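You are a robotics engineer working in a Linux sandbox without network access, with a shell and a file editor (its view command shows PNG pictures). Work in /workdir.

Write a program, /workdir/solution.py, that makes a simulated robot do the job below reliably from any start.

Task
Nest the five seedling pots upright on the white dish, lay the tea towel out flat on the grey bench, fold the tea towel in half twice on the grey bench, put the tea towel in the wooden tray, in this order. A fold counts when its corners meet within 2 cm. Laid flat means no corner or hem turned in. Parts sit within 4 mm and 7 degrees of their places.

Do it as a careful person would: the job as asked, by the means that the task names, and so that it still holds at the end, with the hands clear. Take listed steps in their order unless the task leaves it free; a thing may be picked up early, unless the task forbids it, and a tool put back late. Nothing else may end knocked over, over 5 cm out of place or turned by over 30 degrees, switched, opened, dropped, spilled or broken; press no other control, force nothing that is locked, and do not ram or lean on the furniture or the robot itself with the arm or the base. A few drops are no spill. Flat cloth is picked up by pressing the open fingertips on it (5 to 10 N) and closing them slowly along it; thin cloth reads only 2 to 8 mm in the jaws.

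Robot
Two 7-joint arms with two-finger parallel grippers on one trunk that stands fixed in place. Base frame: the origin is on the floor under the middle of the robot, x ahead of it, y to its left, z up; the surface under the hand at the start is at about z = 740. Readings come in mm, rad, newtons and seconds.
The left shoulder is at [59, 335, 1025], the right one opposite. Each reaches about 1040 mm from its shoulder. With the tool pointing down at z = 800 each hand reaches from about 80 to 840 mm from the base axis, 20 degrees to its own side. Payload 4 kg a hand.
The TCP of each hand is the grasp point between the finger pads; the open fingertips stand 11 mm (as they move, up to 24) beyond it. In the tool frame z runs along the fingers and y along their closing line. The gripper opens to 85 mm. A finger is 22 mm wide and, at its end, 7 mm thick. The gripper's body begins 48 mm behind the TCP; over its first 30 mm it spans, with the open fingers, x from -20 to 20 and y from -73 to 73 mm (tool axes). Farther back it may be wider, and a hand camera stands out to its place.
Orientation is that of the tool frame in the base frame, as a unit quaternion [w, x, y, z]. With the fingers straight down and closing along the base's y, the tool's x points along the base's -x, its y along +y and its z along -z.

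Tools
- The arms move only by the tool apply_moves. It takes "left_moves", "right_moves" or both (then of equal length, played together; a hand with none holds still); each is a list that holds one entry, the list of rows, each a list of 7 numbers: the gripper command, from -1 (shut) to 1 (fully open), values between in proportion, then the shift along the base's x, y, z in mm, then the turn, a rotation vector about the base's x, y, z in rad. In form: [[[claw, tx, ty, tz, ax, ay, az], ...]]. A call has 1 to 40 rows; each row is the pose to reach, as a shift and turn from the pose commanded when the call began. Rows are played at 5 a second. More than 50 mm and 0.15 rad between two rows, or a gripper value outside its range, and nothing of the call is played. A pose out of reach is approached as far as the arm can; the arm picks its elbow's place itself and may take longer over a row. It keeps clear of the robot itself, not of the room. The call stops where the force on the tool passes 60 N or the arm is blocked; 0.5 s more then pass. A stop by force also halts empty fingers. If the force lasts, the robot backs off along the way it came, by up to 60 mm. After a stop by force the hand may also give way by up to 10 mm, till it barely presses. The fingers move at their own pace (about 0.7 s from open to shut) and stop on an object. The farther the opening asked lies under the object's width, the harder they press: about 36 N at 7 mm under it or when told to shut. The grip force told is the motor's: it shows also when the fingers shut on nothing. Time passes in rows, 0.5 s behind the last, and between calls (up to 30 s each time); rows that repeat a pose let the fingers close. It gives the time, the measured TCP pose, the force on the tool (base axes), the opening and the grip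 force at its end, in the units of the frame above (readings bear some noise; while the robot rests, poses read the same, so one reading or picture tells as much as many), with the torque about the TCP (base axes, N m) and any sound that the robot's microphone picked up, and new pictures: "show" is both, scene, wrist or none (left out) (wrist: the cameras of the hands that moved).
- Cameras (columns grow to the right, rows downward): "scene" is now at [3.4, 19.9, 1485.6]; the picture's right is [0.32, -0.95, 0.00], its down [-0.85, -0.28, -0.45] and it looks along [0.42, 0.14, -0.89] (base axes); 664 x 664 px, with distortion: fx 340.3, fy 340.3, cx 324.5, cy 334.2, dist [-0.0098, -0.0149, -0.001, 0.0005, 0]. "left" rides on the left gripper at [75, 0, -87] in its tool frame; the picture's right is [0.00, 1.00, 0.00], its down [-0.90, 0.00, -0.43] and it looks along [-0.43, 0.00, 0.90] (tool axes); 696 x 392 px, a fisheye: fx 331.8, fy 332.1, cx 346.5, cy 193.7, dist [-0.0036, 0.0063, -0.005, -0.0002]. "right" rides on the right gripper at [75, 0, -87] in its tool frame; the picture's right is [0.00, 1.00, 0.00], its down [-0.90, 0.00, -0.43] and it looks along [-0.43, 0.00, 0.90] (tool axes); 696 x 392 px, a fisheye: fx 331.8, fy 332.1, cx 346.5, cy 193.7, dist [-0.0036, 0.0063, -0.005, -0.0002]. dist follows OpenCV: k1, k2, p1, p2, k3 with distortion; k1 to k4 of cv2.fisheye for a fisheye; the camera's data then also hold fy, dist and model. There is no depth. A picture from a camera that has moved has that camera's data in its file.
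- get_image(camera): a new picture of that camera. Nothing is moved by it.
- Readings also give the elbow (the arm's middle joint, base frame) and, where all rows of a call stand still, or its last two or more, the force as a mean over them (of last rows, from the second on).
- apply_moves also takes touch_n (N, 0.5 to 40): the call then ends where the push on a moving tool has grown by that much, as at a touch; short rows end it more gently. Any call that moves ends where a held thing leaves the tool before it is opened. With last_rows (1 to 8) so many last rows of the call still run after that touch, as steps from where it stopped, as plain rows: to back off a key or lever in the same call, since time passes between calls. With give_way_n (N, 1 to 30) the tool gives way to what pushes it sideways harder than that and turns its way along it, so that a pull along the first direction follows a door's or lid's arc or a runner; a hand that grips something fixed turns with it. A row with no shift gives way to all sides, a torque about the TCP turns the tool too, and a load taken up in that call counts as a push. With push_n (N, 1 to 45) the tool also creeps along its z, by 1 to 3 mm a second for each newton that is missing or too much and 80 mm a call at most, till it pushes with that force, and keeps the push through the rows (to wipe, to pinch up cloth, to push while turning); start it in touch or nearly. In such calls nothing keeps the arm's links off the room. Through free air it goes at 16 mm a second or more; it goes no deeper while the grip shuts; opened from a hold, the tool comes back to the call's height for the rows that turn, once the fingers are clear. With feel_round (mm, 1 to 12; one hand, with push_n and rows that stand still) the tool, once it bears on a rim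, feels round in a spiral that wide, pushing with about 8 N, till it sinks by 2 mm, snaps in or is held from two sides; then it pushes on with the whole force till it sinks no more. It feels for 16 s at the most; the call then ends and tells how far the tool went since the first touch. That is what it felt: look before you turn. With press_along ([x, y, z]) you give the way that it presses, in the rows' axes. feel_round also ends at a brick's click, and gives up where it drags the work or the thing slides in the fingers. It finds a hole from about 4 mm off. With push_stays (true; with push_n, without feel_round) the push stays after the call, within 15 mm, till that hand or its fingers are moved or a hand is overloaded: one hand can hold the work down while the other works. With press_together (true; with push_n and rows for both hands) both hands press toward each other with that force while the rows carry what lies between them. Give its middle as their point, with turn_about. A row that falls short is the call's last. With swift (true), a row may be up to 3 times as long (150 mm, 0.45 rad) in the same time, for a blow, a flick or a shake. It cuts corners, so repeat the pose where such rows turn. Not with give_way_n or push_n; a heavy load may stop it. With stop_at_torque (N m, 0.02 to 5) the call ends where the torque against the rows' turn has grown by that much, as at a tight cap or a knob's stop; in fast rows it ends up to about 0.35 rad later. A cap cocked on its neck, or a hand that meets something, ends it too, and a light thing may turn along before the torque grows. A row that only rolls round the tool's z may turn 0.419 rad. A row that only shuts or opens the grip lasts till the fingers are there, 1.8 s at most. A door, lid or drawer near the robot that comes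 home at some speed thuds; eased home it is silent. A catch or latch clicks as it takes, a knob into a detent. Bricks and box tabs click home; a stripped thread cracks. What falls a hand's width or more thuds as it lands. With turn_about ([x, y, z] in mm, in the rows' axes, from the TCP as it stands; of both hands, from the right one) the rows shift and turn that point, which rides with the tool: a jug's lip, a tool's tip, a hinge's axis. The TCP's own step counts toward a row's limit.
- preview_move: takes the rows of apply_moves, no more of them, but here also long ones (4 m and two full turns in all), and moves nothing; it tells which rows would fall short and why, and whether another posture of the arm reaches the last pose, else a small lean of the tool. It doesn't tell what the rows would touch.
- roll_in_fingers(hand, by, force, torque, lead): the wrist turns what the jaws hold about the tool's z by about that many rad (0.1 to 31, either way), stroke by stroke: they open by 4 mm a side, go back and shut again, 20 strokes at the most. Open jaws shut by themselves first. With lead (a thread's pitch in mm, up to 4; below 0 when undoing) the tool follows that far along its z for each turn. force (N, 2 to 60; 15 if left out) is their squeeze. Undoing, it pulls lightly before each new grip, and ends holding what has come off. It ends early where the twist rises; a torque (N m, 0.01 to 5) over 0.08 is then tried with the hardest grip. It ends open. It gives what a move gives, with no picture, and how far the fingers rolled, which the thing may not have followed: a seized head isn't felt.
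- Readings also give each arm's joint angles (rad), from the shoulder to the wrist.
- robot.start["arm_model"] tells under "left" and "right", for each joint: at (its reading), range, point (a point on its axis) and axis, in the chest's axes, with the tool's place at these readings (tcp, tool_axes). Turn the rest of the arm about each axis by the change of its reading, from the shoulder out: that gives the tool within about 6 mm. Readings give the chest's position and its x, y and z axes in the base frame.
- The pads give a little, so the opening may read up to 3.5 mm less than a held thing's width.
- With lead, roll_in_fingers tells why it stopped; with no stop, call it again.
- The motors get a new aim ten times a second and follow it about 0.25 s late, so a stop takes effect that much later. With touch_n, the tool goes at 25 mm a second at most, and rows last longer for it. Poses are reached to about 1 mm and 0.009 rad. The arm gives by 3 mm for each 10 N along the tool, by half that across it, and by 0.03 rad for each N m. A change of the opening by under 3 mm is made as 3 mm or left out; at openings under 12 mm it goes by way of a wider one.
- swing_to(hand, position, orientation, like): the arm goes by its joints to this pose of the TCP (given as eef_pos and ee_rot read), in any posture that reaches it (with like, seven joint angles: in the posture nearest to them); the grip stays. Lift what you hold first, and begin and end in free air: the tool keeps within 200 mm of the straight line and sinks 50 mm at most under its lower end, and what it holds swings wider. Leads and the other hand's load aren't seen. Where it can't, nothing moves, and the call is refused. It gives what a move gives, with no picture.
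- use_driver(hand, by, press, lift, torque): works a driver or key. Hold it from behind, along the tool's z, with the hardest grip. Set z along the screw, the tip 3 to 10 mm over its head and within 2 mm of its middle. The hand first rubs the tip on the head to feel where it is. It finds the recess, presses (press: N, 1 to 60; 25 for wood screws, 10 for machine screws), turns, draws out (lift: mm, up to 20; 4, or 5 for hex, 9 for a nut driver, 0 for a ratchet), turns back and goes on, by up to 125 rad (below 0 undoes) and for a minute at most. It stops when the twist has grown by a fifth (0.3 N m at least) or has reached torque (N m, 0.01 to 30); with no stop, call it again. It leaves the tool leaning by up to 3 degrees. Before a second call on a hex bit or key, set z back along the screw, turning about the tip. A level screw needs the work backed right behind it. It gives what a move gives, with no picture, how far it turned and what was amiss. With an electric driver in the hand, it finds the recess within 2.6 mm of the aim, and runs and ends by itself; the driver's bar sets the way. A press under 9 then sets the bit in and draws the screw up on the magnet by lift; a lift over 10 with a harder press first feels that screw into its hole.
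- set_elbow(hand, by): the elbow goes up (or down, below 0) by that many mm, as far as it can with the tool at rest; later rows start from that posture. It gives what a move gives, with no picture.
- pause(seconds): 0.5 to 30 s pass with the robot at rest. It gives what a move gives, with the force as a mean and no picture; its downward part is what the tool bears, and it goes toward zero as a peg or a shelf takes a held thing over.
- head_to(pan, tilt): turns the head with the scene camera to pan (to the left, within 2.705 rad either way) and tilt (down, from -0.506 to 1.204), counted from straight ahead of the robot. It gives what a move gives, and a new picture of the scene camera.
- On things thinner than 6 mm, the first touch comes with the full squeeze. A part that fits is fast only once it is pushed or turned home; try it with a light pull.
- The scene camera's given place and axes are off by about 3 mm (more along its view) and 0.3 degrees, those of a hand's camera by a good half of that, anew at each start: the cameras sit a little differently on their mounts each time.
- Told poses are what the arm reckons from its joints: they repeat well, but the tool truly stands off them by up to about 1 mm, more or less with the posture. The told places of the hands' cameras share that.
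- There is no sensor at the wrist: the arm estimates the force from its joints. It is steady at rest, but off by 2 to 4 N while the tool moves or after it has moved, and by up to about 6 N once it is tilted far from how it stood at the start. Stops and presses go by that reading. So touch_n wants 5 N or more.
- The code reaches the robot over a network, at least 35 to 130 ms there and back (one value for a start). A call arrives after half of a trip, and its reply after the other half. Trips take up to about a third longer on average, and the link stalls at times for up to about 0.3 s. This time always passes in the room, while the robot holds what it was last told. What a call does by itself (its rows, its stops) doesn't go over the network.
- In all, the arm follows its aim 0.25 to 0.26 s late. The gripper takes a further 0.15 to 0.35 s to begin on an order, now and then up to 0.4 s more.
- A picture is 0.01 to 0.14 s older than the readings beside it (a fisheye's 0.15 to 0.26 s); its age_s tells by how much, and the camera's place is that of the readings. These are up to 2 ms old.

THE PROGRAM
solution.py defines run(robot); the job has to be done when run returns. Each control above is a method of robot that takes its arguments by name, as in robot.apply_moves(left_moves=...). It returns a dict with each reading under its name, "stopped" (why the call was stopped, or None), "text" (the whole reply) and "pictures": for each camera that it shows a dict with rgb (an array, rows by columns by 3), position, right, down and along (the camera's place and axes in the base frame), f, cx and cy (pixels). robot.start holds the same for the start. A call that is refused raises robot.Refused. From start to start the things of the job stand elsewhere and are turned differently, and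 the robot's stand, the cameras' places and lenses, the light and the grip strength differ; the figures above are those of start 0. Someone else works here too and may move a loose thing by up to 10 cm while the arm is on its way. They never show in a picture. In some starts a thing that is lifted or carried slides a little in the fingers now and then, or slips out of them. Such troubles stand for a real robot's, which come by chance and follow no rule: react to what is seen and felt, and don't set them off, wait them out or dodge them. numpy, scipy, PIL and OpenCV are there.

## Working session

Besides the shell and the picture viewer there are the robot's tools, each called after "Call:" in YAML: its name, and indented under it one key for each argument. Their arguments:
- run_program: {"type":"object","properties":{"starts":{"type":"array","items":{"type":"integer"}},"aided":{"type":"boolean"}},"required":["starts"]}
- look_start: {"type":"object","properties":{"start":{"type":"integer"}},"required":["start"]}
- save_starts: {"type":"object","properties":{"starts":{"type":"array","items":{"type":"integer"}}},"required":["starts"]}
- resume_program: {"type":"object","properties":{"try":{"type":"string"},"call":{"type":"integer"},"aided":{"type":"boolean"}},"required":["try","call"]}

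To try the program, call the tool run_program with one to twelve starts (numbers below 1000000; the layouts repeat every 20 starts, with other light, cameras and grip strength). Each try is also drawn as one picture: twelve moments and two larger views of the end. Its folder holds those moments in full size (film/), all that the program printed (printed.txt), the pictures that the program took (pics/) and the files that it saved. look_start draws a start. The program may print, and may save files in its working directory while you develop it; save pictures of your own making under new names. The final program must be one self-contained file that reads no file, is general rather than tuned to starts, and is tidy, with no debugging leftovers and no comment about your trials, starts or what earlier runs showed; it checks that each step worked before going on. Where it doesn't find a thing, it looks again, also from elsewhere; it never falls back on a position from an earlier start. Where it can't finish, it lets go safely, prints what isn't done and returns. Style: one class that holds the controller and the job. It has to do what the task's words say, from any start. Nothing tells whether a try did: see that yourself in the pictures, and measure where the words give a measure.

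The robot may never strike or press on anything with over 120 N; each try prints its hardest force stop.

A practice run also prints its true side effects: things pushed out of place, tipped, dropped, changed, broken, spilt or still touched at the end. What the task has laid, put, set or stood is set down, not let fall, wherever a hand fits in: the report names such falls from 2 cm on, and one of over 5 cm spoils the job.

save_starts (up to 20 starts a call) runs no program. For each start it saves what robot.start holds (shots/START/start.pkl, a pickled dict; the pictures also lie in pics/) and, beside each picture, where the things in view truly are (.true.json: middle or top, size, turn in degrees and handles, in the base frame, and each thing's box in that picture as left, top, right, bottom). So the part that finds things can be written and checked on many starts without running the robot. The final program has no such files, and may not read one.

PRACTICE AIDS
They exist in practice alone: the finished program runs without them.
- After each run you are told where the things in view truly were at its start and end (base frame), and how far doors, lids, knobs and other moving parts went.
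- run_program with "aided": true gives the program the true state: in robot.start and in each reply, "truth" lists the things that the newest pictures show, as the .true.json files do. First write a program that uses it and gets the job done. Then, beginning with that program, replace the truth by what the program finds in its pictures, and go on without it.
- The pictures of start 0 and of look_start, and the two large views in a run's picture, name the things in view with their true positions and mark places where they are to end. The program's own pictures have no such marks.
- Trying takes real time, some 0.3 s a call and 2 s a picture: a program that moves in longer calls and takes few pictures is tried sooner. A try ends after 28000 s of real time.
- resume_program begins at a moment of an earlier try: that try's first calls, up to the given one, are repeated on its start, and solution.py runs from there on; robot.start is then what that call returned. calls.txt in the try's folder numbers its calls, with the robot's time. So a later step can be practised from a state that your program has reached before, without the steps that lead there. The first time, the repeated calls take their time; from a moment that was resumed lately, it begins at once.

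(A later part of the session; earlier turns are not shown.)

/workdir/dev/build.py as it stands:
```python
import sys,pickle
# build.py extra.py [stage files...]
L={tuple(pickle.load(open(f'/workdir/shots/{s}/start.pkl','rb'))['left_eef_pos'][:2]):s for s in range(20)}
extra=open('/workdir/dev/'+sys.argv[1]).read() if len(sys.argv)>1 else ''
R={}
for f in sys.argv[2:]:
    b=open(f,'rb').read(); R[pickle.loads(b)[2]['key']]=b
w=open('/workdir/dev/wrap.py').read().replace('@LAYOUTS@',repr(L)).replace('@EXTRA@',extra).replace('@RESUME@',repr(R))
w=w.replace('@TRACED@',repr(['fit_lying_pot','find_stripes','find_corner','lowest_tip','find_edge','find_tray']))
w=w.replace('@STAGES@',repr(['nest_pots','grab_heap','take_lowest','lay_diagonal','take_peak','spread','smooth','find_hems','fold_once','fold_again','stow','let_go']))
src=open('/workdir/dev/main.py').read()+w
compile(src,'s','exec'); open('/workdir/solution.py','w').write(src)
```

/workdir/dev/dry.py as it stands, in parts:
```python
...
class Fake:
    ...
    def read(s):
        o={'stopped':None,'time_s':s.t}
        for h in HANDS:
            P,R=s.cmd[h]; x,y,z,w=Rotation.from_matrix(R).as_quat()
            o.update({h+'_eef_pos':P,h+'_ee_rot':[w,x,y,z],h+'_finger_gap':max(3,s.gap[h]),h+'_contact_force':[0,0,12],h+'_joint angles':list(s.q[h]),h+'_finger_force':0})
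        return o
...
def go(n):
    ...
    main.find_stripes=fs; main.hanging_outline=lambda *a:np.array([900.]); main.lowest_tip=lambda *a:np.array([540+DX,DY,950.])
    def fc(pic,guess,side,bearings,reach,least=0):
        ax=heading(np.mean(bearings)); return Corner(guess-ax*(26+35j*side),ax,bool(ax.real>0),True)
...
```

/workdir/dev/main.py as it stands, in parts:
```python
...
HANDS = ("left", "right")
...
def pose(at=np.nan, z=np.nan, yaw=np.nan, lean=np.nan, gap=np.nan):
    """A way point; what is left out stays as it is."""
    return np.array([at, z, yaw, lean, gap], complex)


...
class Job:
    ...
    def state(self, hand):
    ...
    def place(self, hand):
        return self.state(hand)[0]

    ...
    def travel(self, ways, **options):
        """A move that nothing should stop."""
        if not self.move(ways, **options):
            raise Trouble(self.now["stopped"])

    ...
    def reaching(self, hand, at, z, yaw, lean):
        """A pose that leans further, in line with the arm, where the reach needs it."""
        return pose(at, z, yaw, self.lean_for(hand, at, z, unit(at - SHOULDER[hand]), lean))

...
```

```bash
cd /workdir && sed -n 420,760p dev/main.py
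```

```text
                tcp, turn = tool_frame(row[hand])
                claw = np.clip(row[hand][4].real / 42.5 - 1, -1, 1)
                lines.append([float(x) for x in (claw, *(tcp - start), *(turn * facing.inv()).as_rotvec())])
            moves[hand + "_moves"] = [lines]
        try:
            self.now = self.robot.apply_moves(**moves, **options)
        except self.robot.Refused as refusal:
            raise Trouble(f"a move was refused: {refusal}") from refusal
        for hand, last in rows[-1].items():
            self.gap[hand] = last[4].real
            self.yaw[hand] = (self.yaw[hand] + last[2].real) / 2
        stopped = self.now["stopped"] or ""
        if "left the tool" in stopped:
            rest = rows[min(int(re.search(r"\d+", stopped + "1").group()), len(rows) - 1):]
            return self.move({hand: [row[hand] for row in rest] for hand in rows[0]}, **options)
        return not stopped

    def miss(self, goals):
        return max(np.hypot(*abs(self.state(hand) - goal)[:2]) for hand, goal in goals.items())

    def go(self, hand, *way, **options):
        return self.move({hand: way}, **options)

    def travel(self, ways, **options):
        """A move that nothing should stop."""
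        if not self.move(ways, **options):
            raise Trouble(self.now["stopped"])

    def look(self, camera):
        return with_layers(self.robot.get_image(camera=camera)["pictures"][camera])

    def lean_for(self, hand, at, z, toward, lean=0):
        """Adds to a lean the least in one direction with which a hand reaches a place."""
        for angle in sorted(np.arange(-10, 20) * 0.05, key=abs):
            total = lean + angle * toward
            wrist = at - WRIST * np.sin(abs(total)) * unit(total) - SHOULDER[hand]
            if 262 < np.hypot(abs(wrist), z + WRIST * np.cos(abs(total)) - SHOULDER_Z) < 700:
                return total
        raise Trouble("a place is out of reach")

    def over(self, hand, at, z, yaw, gap=np.nan, lean=0):
        """A pose whose closing line stays level, leaning as far as the reach needs."""
        return pose(at, z, yaw, self.lean_for(hand, at, z, heading(yaw), lean), gap)

    def reaching(self, hand, at, z, yaw, lean):
        """A pose that leans further, in line with the arm, where the reach needs it."""
        return pose(at, z, yaw, self.lean_for(hand, at, z, unit(at - SHOULDER[hand]), lean))

    def rise(self, hand, z):
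        return pose(z=max(z, self.height(hand)))

    def twisted(self, hand):
        joints = self.now[hand + "_joint angles"]
        return joints[1] < -0.15 or abs(joints[2]) > 1.1

    def unwind(self, hand, twist=0.0):
        """Turns a nearly upright upper arm back about its own axis; the hand stays where it is."""
        joints = self.now[hand + "_joint angles"]
        if abs(joints[2] - twist) > 0.4:
            like = [float(np.angle(heading(joints[0] - joints[2] + twist))), abs(joints[1]), twist, *joints[3:]]
            with suppress(self.robot.Refused):
                self.now = self.robot.swing_to(hand=hand, position=self.now[hand + "_eef_pos"],
                                               orientation=self.now[hand + "_ee_rot"], like=like)

    def park(self, *hands):
        for hand in filter(self.twisted, hands):
            self.go(hand, self.rise(hand, 930), pose(370 + 440j * SIDE[hand], 1040, -1.2 * SIDE[hand], 0, 85))
            self.unwind(hand)
        self.travel({hand: [self.rise(hand, 930), pose(450 + 560j * SIDE[hand], 1000, -1.2 * SIDE[hand], 0, 85)]
                     for hand in hands})

    def locate_tray(self):
        for pan, nod in ((0.1, 1.0), (-0.25, 1.1), (0.4, 0.9)):
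            self.now = self.robot.head_to(pan=pan, tilt=nod)
            self.tray = find_tray(self.look("scene"))
            if self.tray:
                return
        for at in (450 - 250j, 450 + 0j):
            self.travel({"right": [self.over("right", at, 1080, INWARD["right"], 85)]}, hold=1)
            self.tray = find_tray(self.look("right"))
            self.park("right")
            if self.tray:
                return
        raise Trouble("the tray does not show")

    # The pots

    def stack_top(self, count):
        return BENCH + DISH_FLOOR + POT_HEIGHT + POT_PITCH * (count - 1)

    def rim(self, pic, layer, guess, z, radius, spread):
        """Fits a rim in a picture of the left hand, allowing for how its camera sits."""
        centre, z, share = fit_rim(pic, layer, guess, z, radius, spread)
        return centre - self.skew * heading(self.yaw["left"]), z, share

    def overview(self, around):
        self.travel({"left": [self.rise("left", 900), self.over("left", around - 20j, 1050, -np.pi / 2, 85)]}, hold=1)
        return self.look("left")

    def locate_dish(self):
        """Finds the dish from two opposite sides, which also shows how far off the camera sits."""
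        self.now = self.robot.head_to(pan=0.25, tilt=1.0)
        pots = find_pots(self.look("scene"), BENCH + POT_HEIGHT)
        around = np.mean(pots) if pots else 450 + 450j
        for shift in (80, 100 - 120j, 100 + 120j, -60):
            pic = self.overview(around + shift)
            self.dish, score = find_dish(pic, around, 300)
            if score > 0.7:
                break
        else:
            raise Trouble("the dish does not show")
        self.edge = find_edge(pic, camera_place(pic))
        self.skew, seen = 0, []
        for yaw in (-np.pi / 2, np.pi / 2):
            self.travel({"left": [pose(self.dish - 50 * heading(yaw), 850, yaw, 0)]}, hold=2)
            pic = self.look("left")
            self.dish, _ = find_dish(pic, self.dish, 110)
            seen.append(self.rim(pic, "light", self.dish, BENCH + DISH_HEIGHT, DISH_RADIUS, 2.6)[0])
        if abs(seen[1] - seen[0]) < 12:
            self.dish, self.skew = np.mean(seen), (seen[1] - seen[0]) / 2j

    def locate_stack(self, pic):
        """Follows the dish if it has been moved, and counts the pots on it by the height of the top rim."""
        if self.nested:
            top = self.stack_top(self.nested)
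            fits = [self.rim(pic, "red", pot, top, POT_RADIUS, 2.2) for pot in find_pots(pic, top) if abs(pot - self.dish) < 110]
            fits = [fit for fit in fits if fit[2] > 0.6 and fit[1] < self.height("left") - 10]
            if not fits:
                raise Trouble("the stack does not show")
            centre, z, _ = min(fits, key=lambda fit: abs(fit[0] - self.dish) + 3 * abs(fit[1] - top))
            self.nested = int(np.clip(round((z - self.stack_top(0)) / POT_PITCH), 1, POTS))
        else:
            centre, score = find_dish(pic, self.dish, 110)
            if score < 0.6:
                raise Trouble("the dish does not show")
            centre = self.rim(pic, "light", centre, BENCH + DISH_HEIGHT, DISH_RADIUS, 2.6)[0]
        if abs(centre - self.dish) > 6:
            self.dish = centre

    def loose_pots(self, pic):
        pots = [pot for pot in find_pots(pic, BENCH + POT_HEIGHT) if abs(pot - self.dish) > 55]
        return sorted(pots, key=lambda pot: abs(pot - self.dish))

    def nest_pots(self):
        self.locate_dish()
        pots = []
        for attempt in range(4 * POTS):
            try:
                if self.nested == POTS:
                    self.travel({"left": [pose(self.dish - 55 * heading(self.yaw["left"]), self.stack_top(POTS) + 50)]}, hold=1)
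                    self.locate_stack(self.look("left"))
                    if self.nested == POTS:
                        return
                if not pots:
                    pots = self.loose_pots(self.overview(self.dish - 70 + 50j + (attempt > 0) * 110 * heading(attempt)))
                if pots:
                    self.set_pot(self.take_pot(pots.pop(0), pots))
            except Trouble as trouble:
                print("Trying a pot again:", trouble)
                pots = []
        raise Trouble("not all pots could be nested")

    def take_pot(self, pot, others):
        others = np.array([*others, self.dish])

        def room(yaw):
            fingers = pot + heading(yaw) * np.array([11 + 48j, -11 + 48j, 11 - 48j, -11 - 48j])
            return min(abs(fingers[:, None] - others).min(), POT_RADIUS + 22) - abs(yaw)

        yaw = max(np.linspace(-np.pi / 2, np.pi / 2, 13), key=room)
        rim = BENCH + POT_HEIGHT
        clear = max(rim, self.stack_top(self.nested)) + 25
        self.travel({"left": [self.rise("left", clear), self.over("left", pot, clear, yaw, 74), pose(z=rim + 35)]}, hold=1)
        pic = self.look("left")
        near = [seen for seen in find_pots(pic, rim) if abs(seen - pot) < 25]
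        if not near:
            raise Trouble("the pot has moved")
        pot, z, share = self.rim(pic, "red", near[0], rim, POT_RADIUS, 1.8)
        if share < 0.6 or abs(z - rim) > 12:
            self.stand_up(pic, near[0], others)
            raise Trouble("the pot was not upright")
        self.travel({"left": [self.over("left", pot, rim + 8, yaw)]})
        self.go("left", pose(pot, rim - 17), step=5, touch_n=8)
        if self.height("left") < rim - 12:
            self.go("left", pose(gap=52))
        if not self.has_pot():
            self.go("left", pose(gap=74))
            raise Trouble("the pot was missed")
        return yaw

    def stand_up(self, pic, pot, others):
        """Takes a lying pot by its collar with the hand leaning, and tips it upright onto a free spot."""
        collar, mouth, share = fit_lying_pot(pic, pot)
        if share < 0.94:
            return
        clear = self.stack_top(POTS) + 40
        mouth = (mouth + 2.3) % (2 * np.pi) - 2.3

        def grip(at, z, yaw, lean, beyond):
            return pose(at + beyond * np.sin(lean) * heading(yaw), z - beyond * np.cos(lean), yaw, lean * heading(yaw))

        z, lean = BENCH + LYING_COLLAR, -0.4
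        self.travel({"left": [pose(z=clear), pose(collar, clear, mouth, 0, 78), grip(collar, z, mouth, lean, -45)]})
        self.go("left", grip(collar, z, mouth, lean, 12), step=5, touch_n=10)
        self.go("left", pose(gap=52))
        if not self.has_pot():
            self.go("left", pose(gap=78))
            return
        spots = (self.dish + grid(-230, -30, 40, 170, 10.0)).ravel()
        spots = spots[abs(spots + 300j - SHOULDER["left"]) < 680]
        spot = spots[abs(spots[:, None] - others).min(1).argmax()]
        z, yaw = BENCH + POT_HEIGHT - 8.5, -np.pi / 2
        self.travel({"left": [pose(z=clear), grip(spot, clear + 12, yaw, lean, 12),
                              grip(spot, clear, yaw, lean + LYING_TILT, 12), grip(spot, z + 15, yaw, lean + LYING_TILT, 12)]})
        self.go("left", pose(z=self.height("left") - 18), step=3, touch_n=5)
        self.go("left", pose(gap=76))
        self.travel({"left": [grip(spot, z, yaw, lean + LYING_TILT, -50), pose(z=clear)]}, step=25)

    def has_pot(self):
        return 54.5 < self.opening("left") < 62

    def set_pot(self, yaw):
        carry = max(self.stack_top(self.nested), BENCH + POT_HEIGHT) + POT_HEIGHT - 3
        self.travel({"left": [pose(z=carry), pose(self.dish - 55 * heading(yaw), carry, yaw, 0)]}, hold=1)
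        self.locate_stack(self.look("left"))
        if not self.has_pot():
            raise Trouble("the pot slipped out")
        seat = self.stack_top(self.nested + 1) - 17
        self.travel({"left": [pose(self.dish, carry, yaw, 0)]})
        self.go("left", pose(self.dish, seat - 4, yaw, 0), step=5, touch_n=5)
        self.go("left", pose(gap=72))
        self.travel({"left": [pose(z=seat + 45)]})
        self.nested += 1

    # Holding cloth

    def press(self, spots, gap, push=9.0, layers=1):
        """Presses the fingertips on the cloth; spots holds a place, a yaw and a lean for each hand."""
        touch = np.interp(gap, [0, 30, 45, 60, 85], [1.5, 1, -0.5, -3.7, -12]) + BENCH + 2.5 * layers
        self.travel({hand: [self.over(hand, at, touch + z, yaw, gap, lean) for z in (45, 5)]
                     for hand, (at, yaw, lean) in spots.items()})
        self.bear_down(spots, push)

    def bear_down(self, hands, push):
        for _ in range(4):
            self.move({hand: [pose()] for hand in hands}, hold=2, push_n=push)
            if all(self.now[hand + "_contact_force"][2] > push - 3 for hand in hands):
                return

    def pinch(self, spots, gap, push=9.0, layers=1):
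        self.press(spots, gap, push, layers)
        self.move({hand: [pose(gap=0)] for hand in spots}, push_n=push)

    def holds(self, hand):
        return self.opening(hand) > 1.1

    def carry(self, ways, **options):
        self.travel(ways, **options)
        if not all(map(self.holds, ways)):
            raise Trouble("the towel slipped out")

    def pair(self, middle, half, z, lean=0, slope=0, shy=0):
        """Poses of both hands side by side, their cameras toward each other; the left one may shy from the pots."""
        step, rise = 1j * half * np.cos(slope), half * np.sin(slope)
        return [self.reaching("left", middle + step, z + rise, INWARD["left"], lean + 1j * shy),
                self.reaching("right", middle - step, z - rise, INWARD["right"], lean)]

    def carry_pairs(self, pairs, **options):
        self.carry(dict(zip(HANDS, zip(*pairs))), **options)

    # Laying the towel flat

    def grab_heap(self, hand):
        cells = grid(self.edge, 760, -450, 700, 3.0)
        spots = cells[sample(self.look("scene"), "blue", level(BENCH + 20)(cells)) > 0.5]
        at = spots[abs(spots - spots.mean()).argmin()]
        yaw = INWARD[hand] / 2
        self.travel({hand: [self.over(hand, at, 950, yaw, 60), self.over(hand, at, 830, yaw)]})
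        self.go(hand, pose(z=BENCH - 8), step=5, touch_n=5)
        self.move({hand: [pose(gap=0)]}, push_n=7)
        self.lift(hand)

    def lift(self, hand):
        self.carry({hand: [pose(z=950), pose(z=1150, lean=0.7 * unit(self.place(hand) - SHOULDER[hand]))]}, step=35)

    def aloft(self, holder, z, bearing=1.2):
        yaw = -bearing * SIDE[holder]
        return pose(FOOT, z, yaw, 1.5 * heading(yaw))

    def hoist(self, holder, z, bearing=1.2):
        self.carry({holder: [self.aloft(holder, z, bearing)]}, step=35)
        self.unwind(holder)

    def find_tip(self, holder, facing):
        """Lowers the hanging towel in steps before the other hand's camera, till its lowest tip is located."""
        taker = OTHER[holder]
        self.travel({taker: [pose(FOOT - 170 * facing, 935, np.angle(facing), 1.58 * facing, 85)]}, hold=8)
        pic = self.look(taker)
        plane, cells = upright(FOOT, 1j * facing), grid(-180, 180, 850, 1050, 1.5)
        outlines, heights = [], []
        for z in range(1570, 1000, -40):
            self.carry({holder: [pose(FOOT, z)]}, step=20, hold=2)
            before, pic = pic, self.look(taker)
            outlines.append(hanging_outline(before, pic, plane, cells))
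            heights.append(self.height(holder))
            tip = lowest_tip(outlines[-3:], heights[-3:], pic["position"], plane, cells) if len(heights) > 2 else None
            if tip is not None and 890 < tip[2] < 1030:
                return complex(*tip[:2]), tip[2]
            if outlines[-1].min() < 865:
                break
        return None

    def take_lowest(self, holder):
        """Hangs the towel from one hand and takes its lowest corner with the other; gives the length between."""
        taker = OTHER[holder]
        for above, below in ((1.2, 1.3), (0.4, 1.5), (0.8, 1.2), (0.1, 1.4)):
            self.hoist(holder, 1610, above)
            facing = heading(-below * SIDE[taker])
            tip = self.find_tip(holder, facing)
            if tip is None:
                continue
            at, z = tip[0], tip[1] + 21
            self.travel({taker: [pose(at - 90 * facing, z), pose(at + 22 * facing, z)]}, step=30)
            self.go(taker, pose(gap=0))
            if self.holds(taker):
                self.go(holder, pose(z=min(self.height(holder) + 110, 1615)), step=5, touch_n=5)
                length = np.hypot(abs(self.place(holder) - self.place(taker)), self.height(holder) - self.height(taker))
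                self.carry({holder: [self.aloft(holder, self.height(holder) - 15)], taker: [pose()]})
                return length
            self.go(taker, pose(gap=85))
            self.travel({taker: [pose(at - 120 * facing)]})
        raise Trouble("the towel's lowest corner could not be taken")

    def hand_over(self, holder, length):
        """Brings the lower hand over the upper one, which lets go where the towel falls clear of the bench."""
        taker, side = OTHER[holder], 1j * SIDE[holder]
        low, high = self.height(taker), 1420
        self.carry({holder: [pose(FOOT + 100 * side, low + 0.8 * length), pose(z=high - 0.45 * length)],
                    taker: [pose(FOOT - 60 * side, low + 0.1 * length), pose(z=high)]}, step=35)
        self.go(holder, pose(gap=85))
        self.travel({holder: [pose(FOOT + 200 * side)]})
```

```bash
cd /workdir && sed -n 760,1100p dev/main.py
```

```text
        self.travel({holder: [pose(FOOT + 200 * side)]})
        if self.twisted(holder):
            self.park(holder)

    def take_diagonal(self):
        """Passes the towel from hand to hand till they hold opposite corners; gives the length between."""
        holder = "left"
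        self.grab_heap(holder)
        for turn in range(5):
            length = self.take_lowest(holder)
            if turn and length > 558 - 12 * turn or turn == 4:
                return length
            self.hand_over(holder, length)
            holder = OTHER[holder]

    def lay_diagonal(self, length, free):
        """Lays the towel down from two opposite corners, so that the other two stick out; one hand lets go.

        Gives the place where the corner that shares a hem with the left one is expected.
        """
        half = length / 2 - 12
        y = 1j * (min(self.dish.imag + 5, {"left": 470, "right": 360}[free]) - half)

        def both(x, z, left, right):
            return [self.reaching("left", x + y + 1j * half, z, -1.1, -1j * left),
                    self.reaching("right", x + y - 1j * half, z, np.pi / 2, 1j * right)]

        self.carry_pairs([both(540, 1130, 0.2, 0.4)], step=35, hold=2)
        self.carry_pairs([both(590, 1090, 0.2, 0.4), both(460, 1000, 0.2, 0.3), both(350, 900, 0.3, 0.2),
                          both(260, 800, 0.35, 0)], step=28)
        peak = self.place("left") + 163 - 160j
        self.go(free, pose(z=785))
        self.go(free, pose(gap=60))
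        self.travel({free: [pose(self.place(free) + 50j * SIDE[free], 850), pose(z=930, gap=0)]})
        return peak

    def take_peak(self, hand, length):
        """Exchanges a hand's grip on the hanging towel for a neat one, on a corner that sticks out."""
        peak = self.lay_diagonal(length, hand)
        self.travel({hand: [self.reaching(hand, peak - 3 - 18j, 950, 1.5 * np.pi - PEAK, 0)]}, hold=1)
        corner, axis, *_ = find_corner(self.look(hand), peak, -1, -PEAK + np.arange(-6, 7) * 0.08, 100, 16, 0.9)
        self.pinch({hand: (corner + axis * (TAIL - 26j), np.angle(-axis) + np.pi / 2, 0)}, 2 * TAIL + 5)

    def room(self):
        """From where to where the bench is free between tray and dish."""
        centre, axis, length, width = self.tray
        return centre.imag + abs(axis.imag) * length / 2 + abs(axis.real) * width / 2, self.dish.imag - DISH_RADIUS

    def lane(self):
        return 1j * (np.mean(self.room()) - 5)

    def hang(self):
        """Lifts the towel by two corners of a hem and draws that hem straight; gives half the hands' distance."""
        y = self.lane()
        self.carry({hand: [pose(z=self.height(hand) + 90)] for hand in HANDS}, step=30)
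        self.carry_pairs([self.pair(450 + y - 20j, 125, 1030, 0.1), self.pair(540 + y, 125, 1290, 1.0)], step=35)
        wide = self.pair(540 + y, 175, 1290, 1.0)
        self.move({hand: [end] for hand, end in zip(HANDS, wide)}, step=5, touch_n=5)
        return abs(self.place("left") - self.place("right")) / 2 - 5

    def spread(self):
        """Lays the hanging towel down toward the robot, its free hem trailing."""
        half, y = self.hang(), self.lane()
        self.carry_pairs([self.pair(730 + y, half, 1290, 1.25)], step=22, hold=3)
        way = [(720, 1225, 1.2), (615, 1168, 0.9), (450, 1030, 0.4), (310, 870, 0), (self.edge + 25, 765, 0)]
        self.carry_pairs([self.pair(x + y, half, z, lean) for x, z, lean in way], step=22)
        self.move({hand: [pose(gap=60)] for hand in HANDS})
        self.travel({hand: [pose(self.place(hand) - 10, 790), pose(z=850)] for hand in HANDS}, step=20)
        if any(map(self.twisted, HANDS)):
            self.park(*HANDS)

    def slide(self, starts, middle):
        """Slides the towel under the shut fingertips, till they are side by side about a middle."""
        self.press({hand: (starts[hand], 0, 0) for hand in HANDS}, 0, push=6)
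        half = abs(starts["left"] - starts["right"]) / 2 + 1
        goals = {hand: middle + 1j * SIDE[hand] * half for hand in HANDS}
        self.move({hand: [pose(at, lean=self.lean_for(hand, at, BENCH, unit(at - SHOULDER[hand])))] for hand, at in goals.items()},
                  step=10, push_n=6)
        self.travel({hand: [pose(z=800)] for hand in HANDS}, step=20)

    def view_sides(self, x, z):
        """Pictures of the towel's two long edges, each with the place where that edge is expected."""
        places = {hand: x + self.lane() + 135j * SIDE[hand] for hand in HANDS}
        self.travel({hand: [self.rise(hand, 890), self.over(hand, at, z, INWARD[hand], 85)] for hand, at in places.items()}, hold=1)
        return {hand: (self.look(hand), at) for hand, at in places.items()}

    def smooth(self):
        """Lets the near hem fall open over the bench's edge, then draws the towel back by its far hem."""
        y = self.lane()
        self.slide({hand: self.edge + 145 + y + 105j * SIDE[hand] for hand in HANDS}, self.edge + 25 + y)
        corners = {}
        for hand, (pic, guess) in self.view_sides(self.edge + 310, 900).items():
            with suppress(Trouble):
                corners[hand] = find_corner(pic, guess, SIDE[hand], np.pi + np.arange(-6, 7) * 0.07, 120)
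        if not corners:
            raise Trouble("the towel's far hem does not show")
        hem = max(HEM[corner.white] for corner in corners.values())
        starts = {hand: at + axis * (HEM[white] - hem + 18 + 62j * SIDE[hand]) for hand, (at, axis, white, _) in corners.items()}
        if len(starts) < 2 or not side_by_side(starts["left"], starts["right"], WIDTH - 124):
            hand = max(starts, key=lambda hand: (corners[hand].out, SIDE[hand] * (starts[hand] - y).imag))
            starts[hand] += 20j * SIDE[hand]
            starts[OTHER[hand]] = starts[hand] - 175j * SIDE[hand]
            y += 40j * SIDE[hand]
        self.slide(starts, self.edge + 30 + LENGTH - 18 + y)

    def find_hems(self):
        """The corners of the far hem and of the near one."""
        views = self.view_sides(self.edge + 22 + LENGTH / 2, 960)
        return [{hand: find_corner(pic, middle + way * 220, way * SIDE[hand], np.angle(-way) + np.arange(-7, 8) * 0.06, 100)
                 for hand, (pic, middle) in views.items()} for way in (1, -1)]

    def flatten(self):
        self.take_peak("left", self.take_diagonal())
        self.withdraw("right")
        self.lift("left")
        self.take_peak("right", self.take_lowest("left"))
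        self.spread()
        self.smooth()
        hems = self.find_hems()
        if not lies_flat(*hems):
            raise Trouble("the towel does not lie flat")
        return hems

    # Folding

    def fold_once(self, hems):
        """Lifts the towel by the middles of its long edges and lays it down doubled; gives the crease's middle."""
        far, near = ({hand: corner.at for hand, corner in hem.items()} for hem in hems)
        axis = unit(sum(far.values()) - sum(near.values()))
        middle = np.mean([*far.values(), *near.values()]) + self.BIAS * axis
        half = abs(far["left"] + near["left"] - far["right"] - near["right"]) / 4 - 22
        shy = np.clip((95 + middle.imag + half - self.dish.imag) / 130, 0, 0.3)
        self.pinch({hand: (middle + 1j * SIDE[hand] * half * axis, INWARD[hand] + np.angle(axis), 1j * axis * shy * (hand == "left"))
                    for hand in HANDS}, 50)
        low, high = self.room()
        y = 1j * min(max(230, low + WIDTH / 2 + 15), high - WIDTH / 2 - 18)
        self.carry({hand: [pose(z=BENCH + 100)] for hand in HANDS}, step=20)
        self.carry_pairs([self.pair(at, half, z, shy=shy) for at, z in ((middle, 1010), (540 + y, 1050))], step=25)
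        self.carry_pairs([self.pair(540 + y, half, 1050, slope=slope, shy=shy) for slope in SWAY], step=25, hold=2)
        self.carry_pairs([self.pair(690 + y, half, 990, 0.6, shy=shy)], step=25, hold=3)
        way = [(660, 970, 0.6), (570, 952, 0.5), (470, 920, 0.3), (330, 770, 0.1), (305, 750, 0.1)]
        self.carry_pairs([self.pair(x + y, half, z, lean, shy=shy) for x, z, lean in way], step=20)
        self.move({hand: [pose(gap=40)] for hand in HANDS})
        self.travel({hand: [pose(self.place(hand) - 10, 790), pose(z=850)] for hand in HANDS}, step=25)
        return 290 + y

    def check(self, good, complaint):
        if not good:
            raise Trouble(complaint)

    def survey_half(self, crease, white):
        """Checks the first fold; gives the places for both hands on the line midway between the long edges."""
        self.travel({hand: [self.rise(hand, 900), self.over(hand, crease + 150 + 205j * SIDE[hand], 915, INWARD[hand], 85)]
                     for hand in HANDS}, hold=1)
        reach = {}
        for hand in HANDS:
            pic, side = self.look(hand), SIDE[hand]
            edge = crease + 0.5j * side * WIDTH
            first = edge + FOLDED_LENGTH - HEM[white]
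            window = (-30, 200, *sorted((-30 * side, 70 * side)))
            end, _, quality = find_stripes(pic, level(BENCH + 5), 5, side * WIDTH, window, first - 85 - 20j * side, 24,
                                           np.pi + np.arange(-3, 4) * 0.04)
            self.check(quality > 0.7 and abs((end - first).real) < 7, "the first fold is not in the middle")
            reach[hand] = stripe_reach(pic, BENCH + 4, edge, 1, 1j * side)
        self.check(abs(reach["left"] + reach["right"] - 7).max() < 12, "the corners of the first fold do not meet")
        near, far = 0.5j * (reach["left"] - reach["right"])
        return {"left": crease + FOLDED_LENGTH - 28 + far, "right": crease + 24 + near}

    def in_line(self, middle, half, z, axis, lean=0):
        """Poses of both hands on a line that points away from the robot, the left hand farther off.

        The right hand does not lean back under the left arm.
        """
        leans = {"left": 1j * lean - 0.1, "right": 1j * max(lean, 0) + 0.1}
        return [self.reaching(hand, middle + SIDE[hand] * half * axis, z, np.angle(axis), axis * leans[hand]) for hand in HANDS]

    def enter_line(self, places, axis, gap, lean=0):
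        """Brings the hands over two places, one behind the other; gives the spots at which to press."""
        self.unwind("left", -0.3)
        self.travel({"right": [self.rise("right", 900), pose(places["right"] - 220j + 20, 900, np.angle(axis), 0.1 * axis, gap)],
                     "left": [self.rise("left", 900), pose(places["left"] + 20 * axis, 900, np.angle(axis), -0.1 * axis, gap)]})
        return {hand: (at, np.angle(axis), axis * (1j * lean - 0.1 * SIDE[hand])) for hand, at in places.items()}

    def leave_line(self, way):
        """Lifts the open hands off the cloth and takes the right one out of the left one's way."""
        self.travel({hand: [pose(self.place(hand) + way, 800), pose(z=890)] for hand in HANDS}, step=25)
        self.travel({"right": [pose(self.place("right") - 180j + 20, 900, lean=0)]})

    GAP2, BIAS, LEAN3 = 80, 0, -0.55

    def fold_again(self, places):
        """Lifts the doubled towel by its middle line and lays it down beside the tray; gives its middle and axis."""
        middle, span = (places["left"] + places["right"]) / 2, places["left"] - places["right"]
        axis, half = unit(span), abs(span) / 2
        self.pinch(self.enter_line(places, axis, self.GAP2), self.GAP2, layers=2)
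        lift = [self.in_line(middle + 1j * y, half, z, axis, lean) for y, z, lean in ((0, 790, 0), (10, 860, 0.45), (20, 915, 0.8))]
        centre, along, _, width = self.tray
        axis = heading(0.65 * np.angle(along))
        end = centre + 1j * along * (width / 2 + 12) + 90j * axis
        self.carry_pairs([*lift, self.in_line(end + 225j * axis, half, 902, axis, 1.0)], step=20, hold=4)
        way = [(205, 880, 1.0), (140, 865, 1.0), (85, 842, 0.85), (20, 775, 0.55), (0, 757, 0.5)]
        self.carry_pairs([self.in_line(end + 1j * axis * y, half, z, axis, lean) for y, z, lean in way], step=16)
        self.move({hand: [pose(gap=30)] for hand in HANDS})
        self.travel({hand: [pose(self.place(hand) - 45j * axis)] for hand in HANDS}, step=12)
        self.leave_line(-5j)
        return end + 50j * axis, axis

    def survey_quarter(self, hand, middle, axis, white, z):
        """Checks the twice folded towel; gives its middle, its long axis and its width."""
        side = 1j * axis * SIDE[hand]
        self.travel({hand: [self.rise(hand, 900), self.over(hand, middle + 30 * axis - 5 * side, 950, np.angle(-side), 85, -0.25 * side)]},
                    hold=1)
        pic = self.look(hand)
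        window = (-30, 225, -20, FOLDED_WIDTH + 20)
        guess = middle + axis * (FOLDED_LENGTH / 2 - HEM[white] - 97.5)
        end, back, quality = find_stripes(pic, level(z), 5, FOLDED_WIDTH, window, guess, 45, np.angle(-axis) + np.arange(-4, 5) * 0.05)
        self.check(quality > 0.65, "the towel's top layer is out of shape")
        axis = -back
        start = end + back * (FOLDED_LENGTH - HEM[white] + 0.5j * FOLDED_WIDTH)
        left, right = (stripe_reach(pic, z - 4, start + 0.5j * way * FOLDED_WIDTH * axis, axis, 1j * way * axis) for way in (1, -1))
        self.check(abs(left + right - 2).max() < 12, "the corners of the second fold do not meet")
        near, far = start - 1j * axis * (FOLDED_WIDTH / 2 + right) + axis * np.array([30, FOLDED_LENGTH - 55])
        axis = unit(far - near)
        return near + axis * (FOLDED_LENGTH / 2 - 30), axis

    def stow(self, crease, axis):
        """Takes the folded towel by its crease and draws it over the rim into the tray.

        One finger of each hand holds the cloth down, and the other sweeps the crease up to it.
        """
        gap, push, half = 64, 14, 96
        at = crease + 1j * axis * (gap - 9)
        self.press(self.enter_line({hand: at + axis * (half * SIDE[hand] - 0.5j * gap) for hand in HANDS}, axis, gap, 0.07), gap, push, 2)
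        gaps = [*range(gap - 11, 8, -11), 0]
        self.move({hand: [pose(self.place(hand) + 0.5j * axis * (gap - now), gap=now) for now in gaps] for hand in HANDS}, hold=3, push_n=push)
        centre, along, *_ = self.tray
        lean = self.LEAN3
        way = [(160, 795, lean), (60, 795, lean), (10, 778, 0.6 * lean), (-25, 761, 0.1 * lean), (-40, 757, 0)]
        self.carry_pairs([self.in_line(centre + 1j * along * y, half, z, along, lean) for y, z, lean in way], step=10, hold=2)
        self.move({hand: [pose(self.place(hand) - 0.5j * along * gap, gap=gap) for gap in (14, 24, 34, 44, 54)] for hand in HANDS}, hold=3)
        self.leave_line(0)
        self.travel({"left": [pose(self.place("left") + 250j + 30, 930)]})
        self.park("left")

    # The whole job

    def let_go(self):
        """Sets down whatever cloth is held and takes the hands clear."""
        self.now = self.robot.pause(seconds=0.5)
        holding = [hand for hand in HANDS if self.gap[hand] < 1 and self.holds(hand) and self.height(hand) > BENCH + 60]
        holder = max(holding, key=self.height, default=None)
        others = sorted(set(HANDS) - {holder}, key=lambda hand: -SIDE[hand] * self.place(hand).imag)
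        with suppress(Trouble):
            self.move({hand: [pose(gap=70)] for hand in others})
        for hand in others:
            self.withdraw(hand)
        if holder:
            with suppress(Trouble):
                y, yaw = self.lane(), INWARD[holder] / 2
                self.hoist(holder, max(self.height(holder), 1400))
                self.travel({holder: [pose(FOOT + y), self.reaching(holder, 520 + y, 1150, yaw, 0.6 * heading(yaw)),
                                      self.over(holder, 480 + y, 950, yaw), self.over(holder, 400 + y, 785, yaw)]}, step=30)
            self.withdraw(holder)

    def withdraw(self, hand):
        for _ in range(3):
            with suppress(Trouble):
                self.go(hand, pose(gap=85))
                return self.park(hand)

    def fold_and_stow(self):
        self.locate_tray()
        hems = self.flatten()
        white = hems[0]["left"].white
        folded = self.fold_again(self.survey_half(self.fold_once(hems), white))
        folded = self.survey_quarter("left", *folded, white, BENCH + 11)
        self.park(*HANDS)
        self.locate_tray()
        self.stow(*folded)
        self.survey_quarter("right", *self.tray[:2], white, BENCH + 17)

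    def handle_towel(self):
        for _ in range(20):
            try:
                return self.fold_and_stow()
            except Trouble as trouble:
                print("Starting the towel again:", trouble)
                self.let_go()
        raise Trouble("the towel could not be folded")

    def work(self):
        self.park(*HANDS)
        self.nest_pots()
        self.park("left")
        self.handle_towel()
        self.park(*HANDS)


def run(robot):
    Job(robot).work()
```

```bash
cd /workdir && sed -i 's/def fc(pic,guess,side,bearings,reach,least=0)/def fc(pic,guess,side,bearings,reach,span=60,least=0)/' dev/dry.py && time python dev/dry.py x11.py 8 19 0 2 3 4 11 15
```

```text
8 time 286
    ('fold_again', 954, 'clash upper/fore') -7.23
    ('fold_again', 959, 'clash upper/fore') -7.46
19 time 286
    ('fold_again', 959, 'clash fore/wrist') -4.49
    ('fold_again', 961, 'clash fore/wrist') -11.15
    ('fold_again', 961, 'clash fore/fore') -14.76
    ('fold_again', 961, 'clash back/camera') -2.03
    ('fold_again', 962, 'clash back/camera') -10.5
    ('fold_again', 963, 'clash back/camera') -10.4
    ('leave_line', 945, 'clash back/camera') 3.09
    ('leave_line', 946, 'clash back/camera') 10.34
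    ('leave_line', 946, 'clash fore/wrist') 19.85
    ('survey_quarter', 83, 'left short') 3.87
    ('survey_quarter', 83, 'clash fore/wrist') 19.98
    ('enter_line', 939, 'left short') 4.89
    ('stow', 992, 'clash fore/fore') -5.96
    ('stow', 994, 'clash fore/fore') -16.4
    ('stow', 998, 'clash back/camera') 3.01
    ('stow', 999, 'clash back/camera') 5.2
0 time 285
    ('swing_to', 51, 'swing left') 1
2 time 284
    ('swing_to', 51, 'swing left') 1
3 time 285
    ('leave_line', 945, 'left short') 8.56
    ('survey_quarter', 83, 'left short') 10.91
    ('swing_to', 51, 'swing left') 1
4 time 286
    ('fold_again', 959, 'clash fore/wrist') -19.97
    ('fold_again', 961, 'clash back/camera') -10.08
    ('fold_again', 962, 'clash back/camera') -18.91
    ('fold_again', 963, 'clash back/camera') -18.83
    ('leave_line', 945, 'clash back/camera') -0.69
    ('leave_line', 946, 'clash back/camera') 3.69
    ('leave_line', 946, 'clash fore/wrist') 3.17
    ('survey_quarter', 83, 'clash fore/wrist') 3.08
    ('stow', 998, 'clash back/camera') -0.8
    ('stow', 999, 'clash back/camera') -0.73
11 time 286
    ('fold_again', 959, 'clash fore/fore') -1.68
    ('fold_again', 961, 'clash fore/fore') -8.65
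    ('fold_again', 961, 'clash back/camera') -17.43
    ('leave_line', 945, 'clash fore/wrist') 4.37
    ('leave_line', 946, 'clash fore/wrist') 16.64
    ('survey_quarter', 83, 'clash fore/wrist') 17.29
    ('stow', 992, 'clash fore/fore') -1.73
    ('stow', 994, 'clash fore/fore') -15.24
    ('stow', 998, 'clash fore/fore') -7.33
    ('stow', 998, 'clash fore/wrist') -14.69
    ('stow', 998, 'clash back/camera') -6.17
    ('stow', 999, 'clash back/camera') -6.12
    ('leave_line', 945, 'clash back/camera') -6.09
    ('leave_line', 946, 'clash back/camera') -10.22
15 time 285
    ('survey_quarter', 83, 'left short') 4.45
real	0m31.134s
user	0m29.123s
sys	0m0.912s
```

```bash
cd /workdir && python - <<'E'
s=open('dev/main.py').read()
s=s.replace('self.travel({"right": [pose(self.place("right") - 180j + 20, 900, lean=0)]})','self.travel({"right": [pose(self.place("right") - 180j + 20)]})')
open('dev/main.py','w').write(s)
E
python dev/dry.py x11.py 19 11 4 8 5 6 7 && python dev/build.py x11.py && python -c "import ast;ast.parse(open('solution.py').read())"; cat dev/seq.sh
```

```text
19 time 290
    ('fold_again', 959, 'clash fore/wrist') -4.49
    ('fold_again', 961, 'clash fore/wrist') -11.15
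    ('fold_again', 961, 'clash fore/fore') -14.76
    ('fold_again', 961, 'clash back/camera') -2.03
    ('fold_again', 962, 'clash back/camera') -10.5
    ('fold_again', 963, 'clash back/camera') -10.4
    ('leave_line', 945, 'clash back/camera') 3.09
    ('leave_line', 946, 'clash back/camera') -1.6
    ('survey_quarter', 83, 'left short') 3.87
    ('swing_to', 51, 'swing right') 1
    ('enter_line', 939, 'left short') 4.89
    ('stow', 992, 'clash fore/fore') -5.97
    ('stow', 994, 'clash fore/fore') -16.39
    ('stow', 998, 'clash back/camera') 3.03
    ('stow', 999, 'clash back/camera') 5.34
11 time 287
    ('fold_again', 959, 'clash fore/fore') -1.68
    ('fold_again', 961, 'clash fore/fore') -8.65
    ('fold_again', 961, 'clash back/camera') -17.43
    ('leave_line', 945, 'clash fore/wrist') 4.37
    ('leave_line', 946, 'clash back/camera') -11.66
    ('stow', 992, 'clash fore/fore') -1.47
    ('stow', 994, 'clash fore/fore') -15.06
    ('stow', 998, 'clash fore/fore') -7.24
    ('stow', 998, 'clash back/camera') -6.17
    ('stow', 999, 'clash back/camera') -6.11
    ('leave_line', 945, 'clash back/camera') -6.09
4 time 289
    ('fold_again', 959, 'clash fore/wrist') -19.97
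    ('fold_again', 961, 'clash back/camera') -10.08
    ('fold_again', 962, 'clash back/camera') -18.91
    ('fold_again', 963, 'clash back/camera') -18.83
    ('leave_line', 945, 'clash back/camera') -0.69
    ('leave_line', 946, 'clash back/camera') -10.09
    ('swing_to', 51, 'swing right') 1
    ('stow', 998, 'clash back/camera') -0.8
    ('stow', 999, 'clash back/camera') -0.74
8 time 288
    ('fold_again', 954, 'clash upper/fore') -7.23
    ('fold_again', 959, 'clash upper/fore') -7.46
    ('swing_to', 51, 'swing right') 1
5 time 288
    ('leave_line', 945, 'left short') 21.42
    ('survey_quarter', 83, 'left short') 24.99
    ('swing_to', 51, 'swing right') 1
    ('stow', 998, 'clash back/camera') -19.31
    ('stow', 999, 'clash back/camera') -19.22
    ('leave_line', 945, 'clash back/camera') -18.86
6 time 288
    ('swing_to', 51, 'swing right') 1
7 time 288
    ('swing_to', 51, 'swing right') 1
for d in "$@"; do echo "${d#runs/}: $(grep -E '^==' $d/log.txt | sed -E 's/== //; s/ after call.*//; s/take_lowest\((.).*/T\1/; s/lay_diagonal\(([0-9]+)[^,]*(, (.))?.*/D\1\3/; s/take_peak.*//; s/grab_heap.*/G/; s/spread.*/S/; s/smooth.*//; s/find_hems.*//; s/pinch_hem.*/H/; s/let_go.*Trouble:(.*)/[\1]/; s/let_go.*/[]/; s/fold_once.*/F1/; s/fold_again.*/F2/; s/stow.*/ST/; s/survey.*//; s/nest_pots.*/N/' | tr '\n' ' ' | tr -s ' ')"; done
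```

```bash
cd /workdir && python - <<'E'
s=open('dev/main.py').read()
old='''        self.travel({hand: [pose(self.place(hand) + way, 800), pose(z=890)] for hand in HANDS}, step=25)
'''
new='''        states = {hand: self.state(hand) for hand in HANDS}
        self.travel({hand: [pose(at + way, 800), self.reaching(hand, at + way, 880, yaw, lean)]
                     for hand, (at, _, yaw, lean, _) in states.items()}, step=25)
'''
assert old in s
s=s.replace(old,new)
open('dev/main.py','w').write(s)
E
python dev/dry.py x11.py 5 3 19 | grep -v swing && python dev/build.py x11.py && python -c "import ast;ast.parse(open('solution.py').read())"
```

```text
5 time 288
    ('leave_line', 946, 'clash back/camera') -6.27
    ('leave_line', 948, 'clash back/camera') -17.99
    ('stow', 1000, 'clash back/camera') -19.31
    ('stow', 1001, 'clash back/camera') -19.22
3 time 288
19 time 290
    ('fold_again', 961, 'clash fore/wrist') -4.49
    ('fold_again', 963, 'clash fore/wrist') -11.15
    ('fold_again', 963, 'clash fore/fore') -14.76
    ('fold_again', 963, 'clash back/camera') -2.03
    ('fold_again', 964, 'clash back/camera') -10.5
    ('fold_again', 965, 'clash back/camera') -10.4
    ('leave_line', 946, 'clash back/camera') 12.14
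    ('leave_line', 948, 'clash back/camera') 7.76
    ('enter_line', 939, 'left short') 4.9
    ('stow', 994, 'clash fore/fore') -6.25
    ('stow', 996, 'clash fore/fore') -16.64
    ('stow', 1000, 'clash back/camera') 3.03
    ('stow', 1001, 'clash back/camera') 5.34
```

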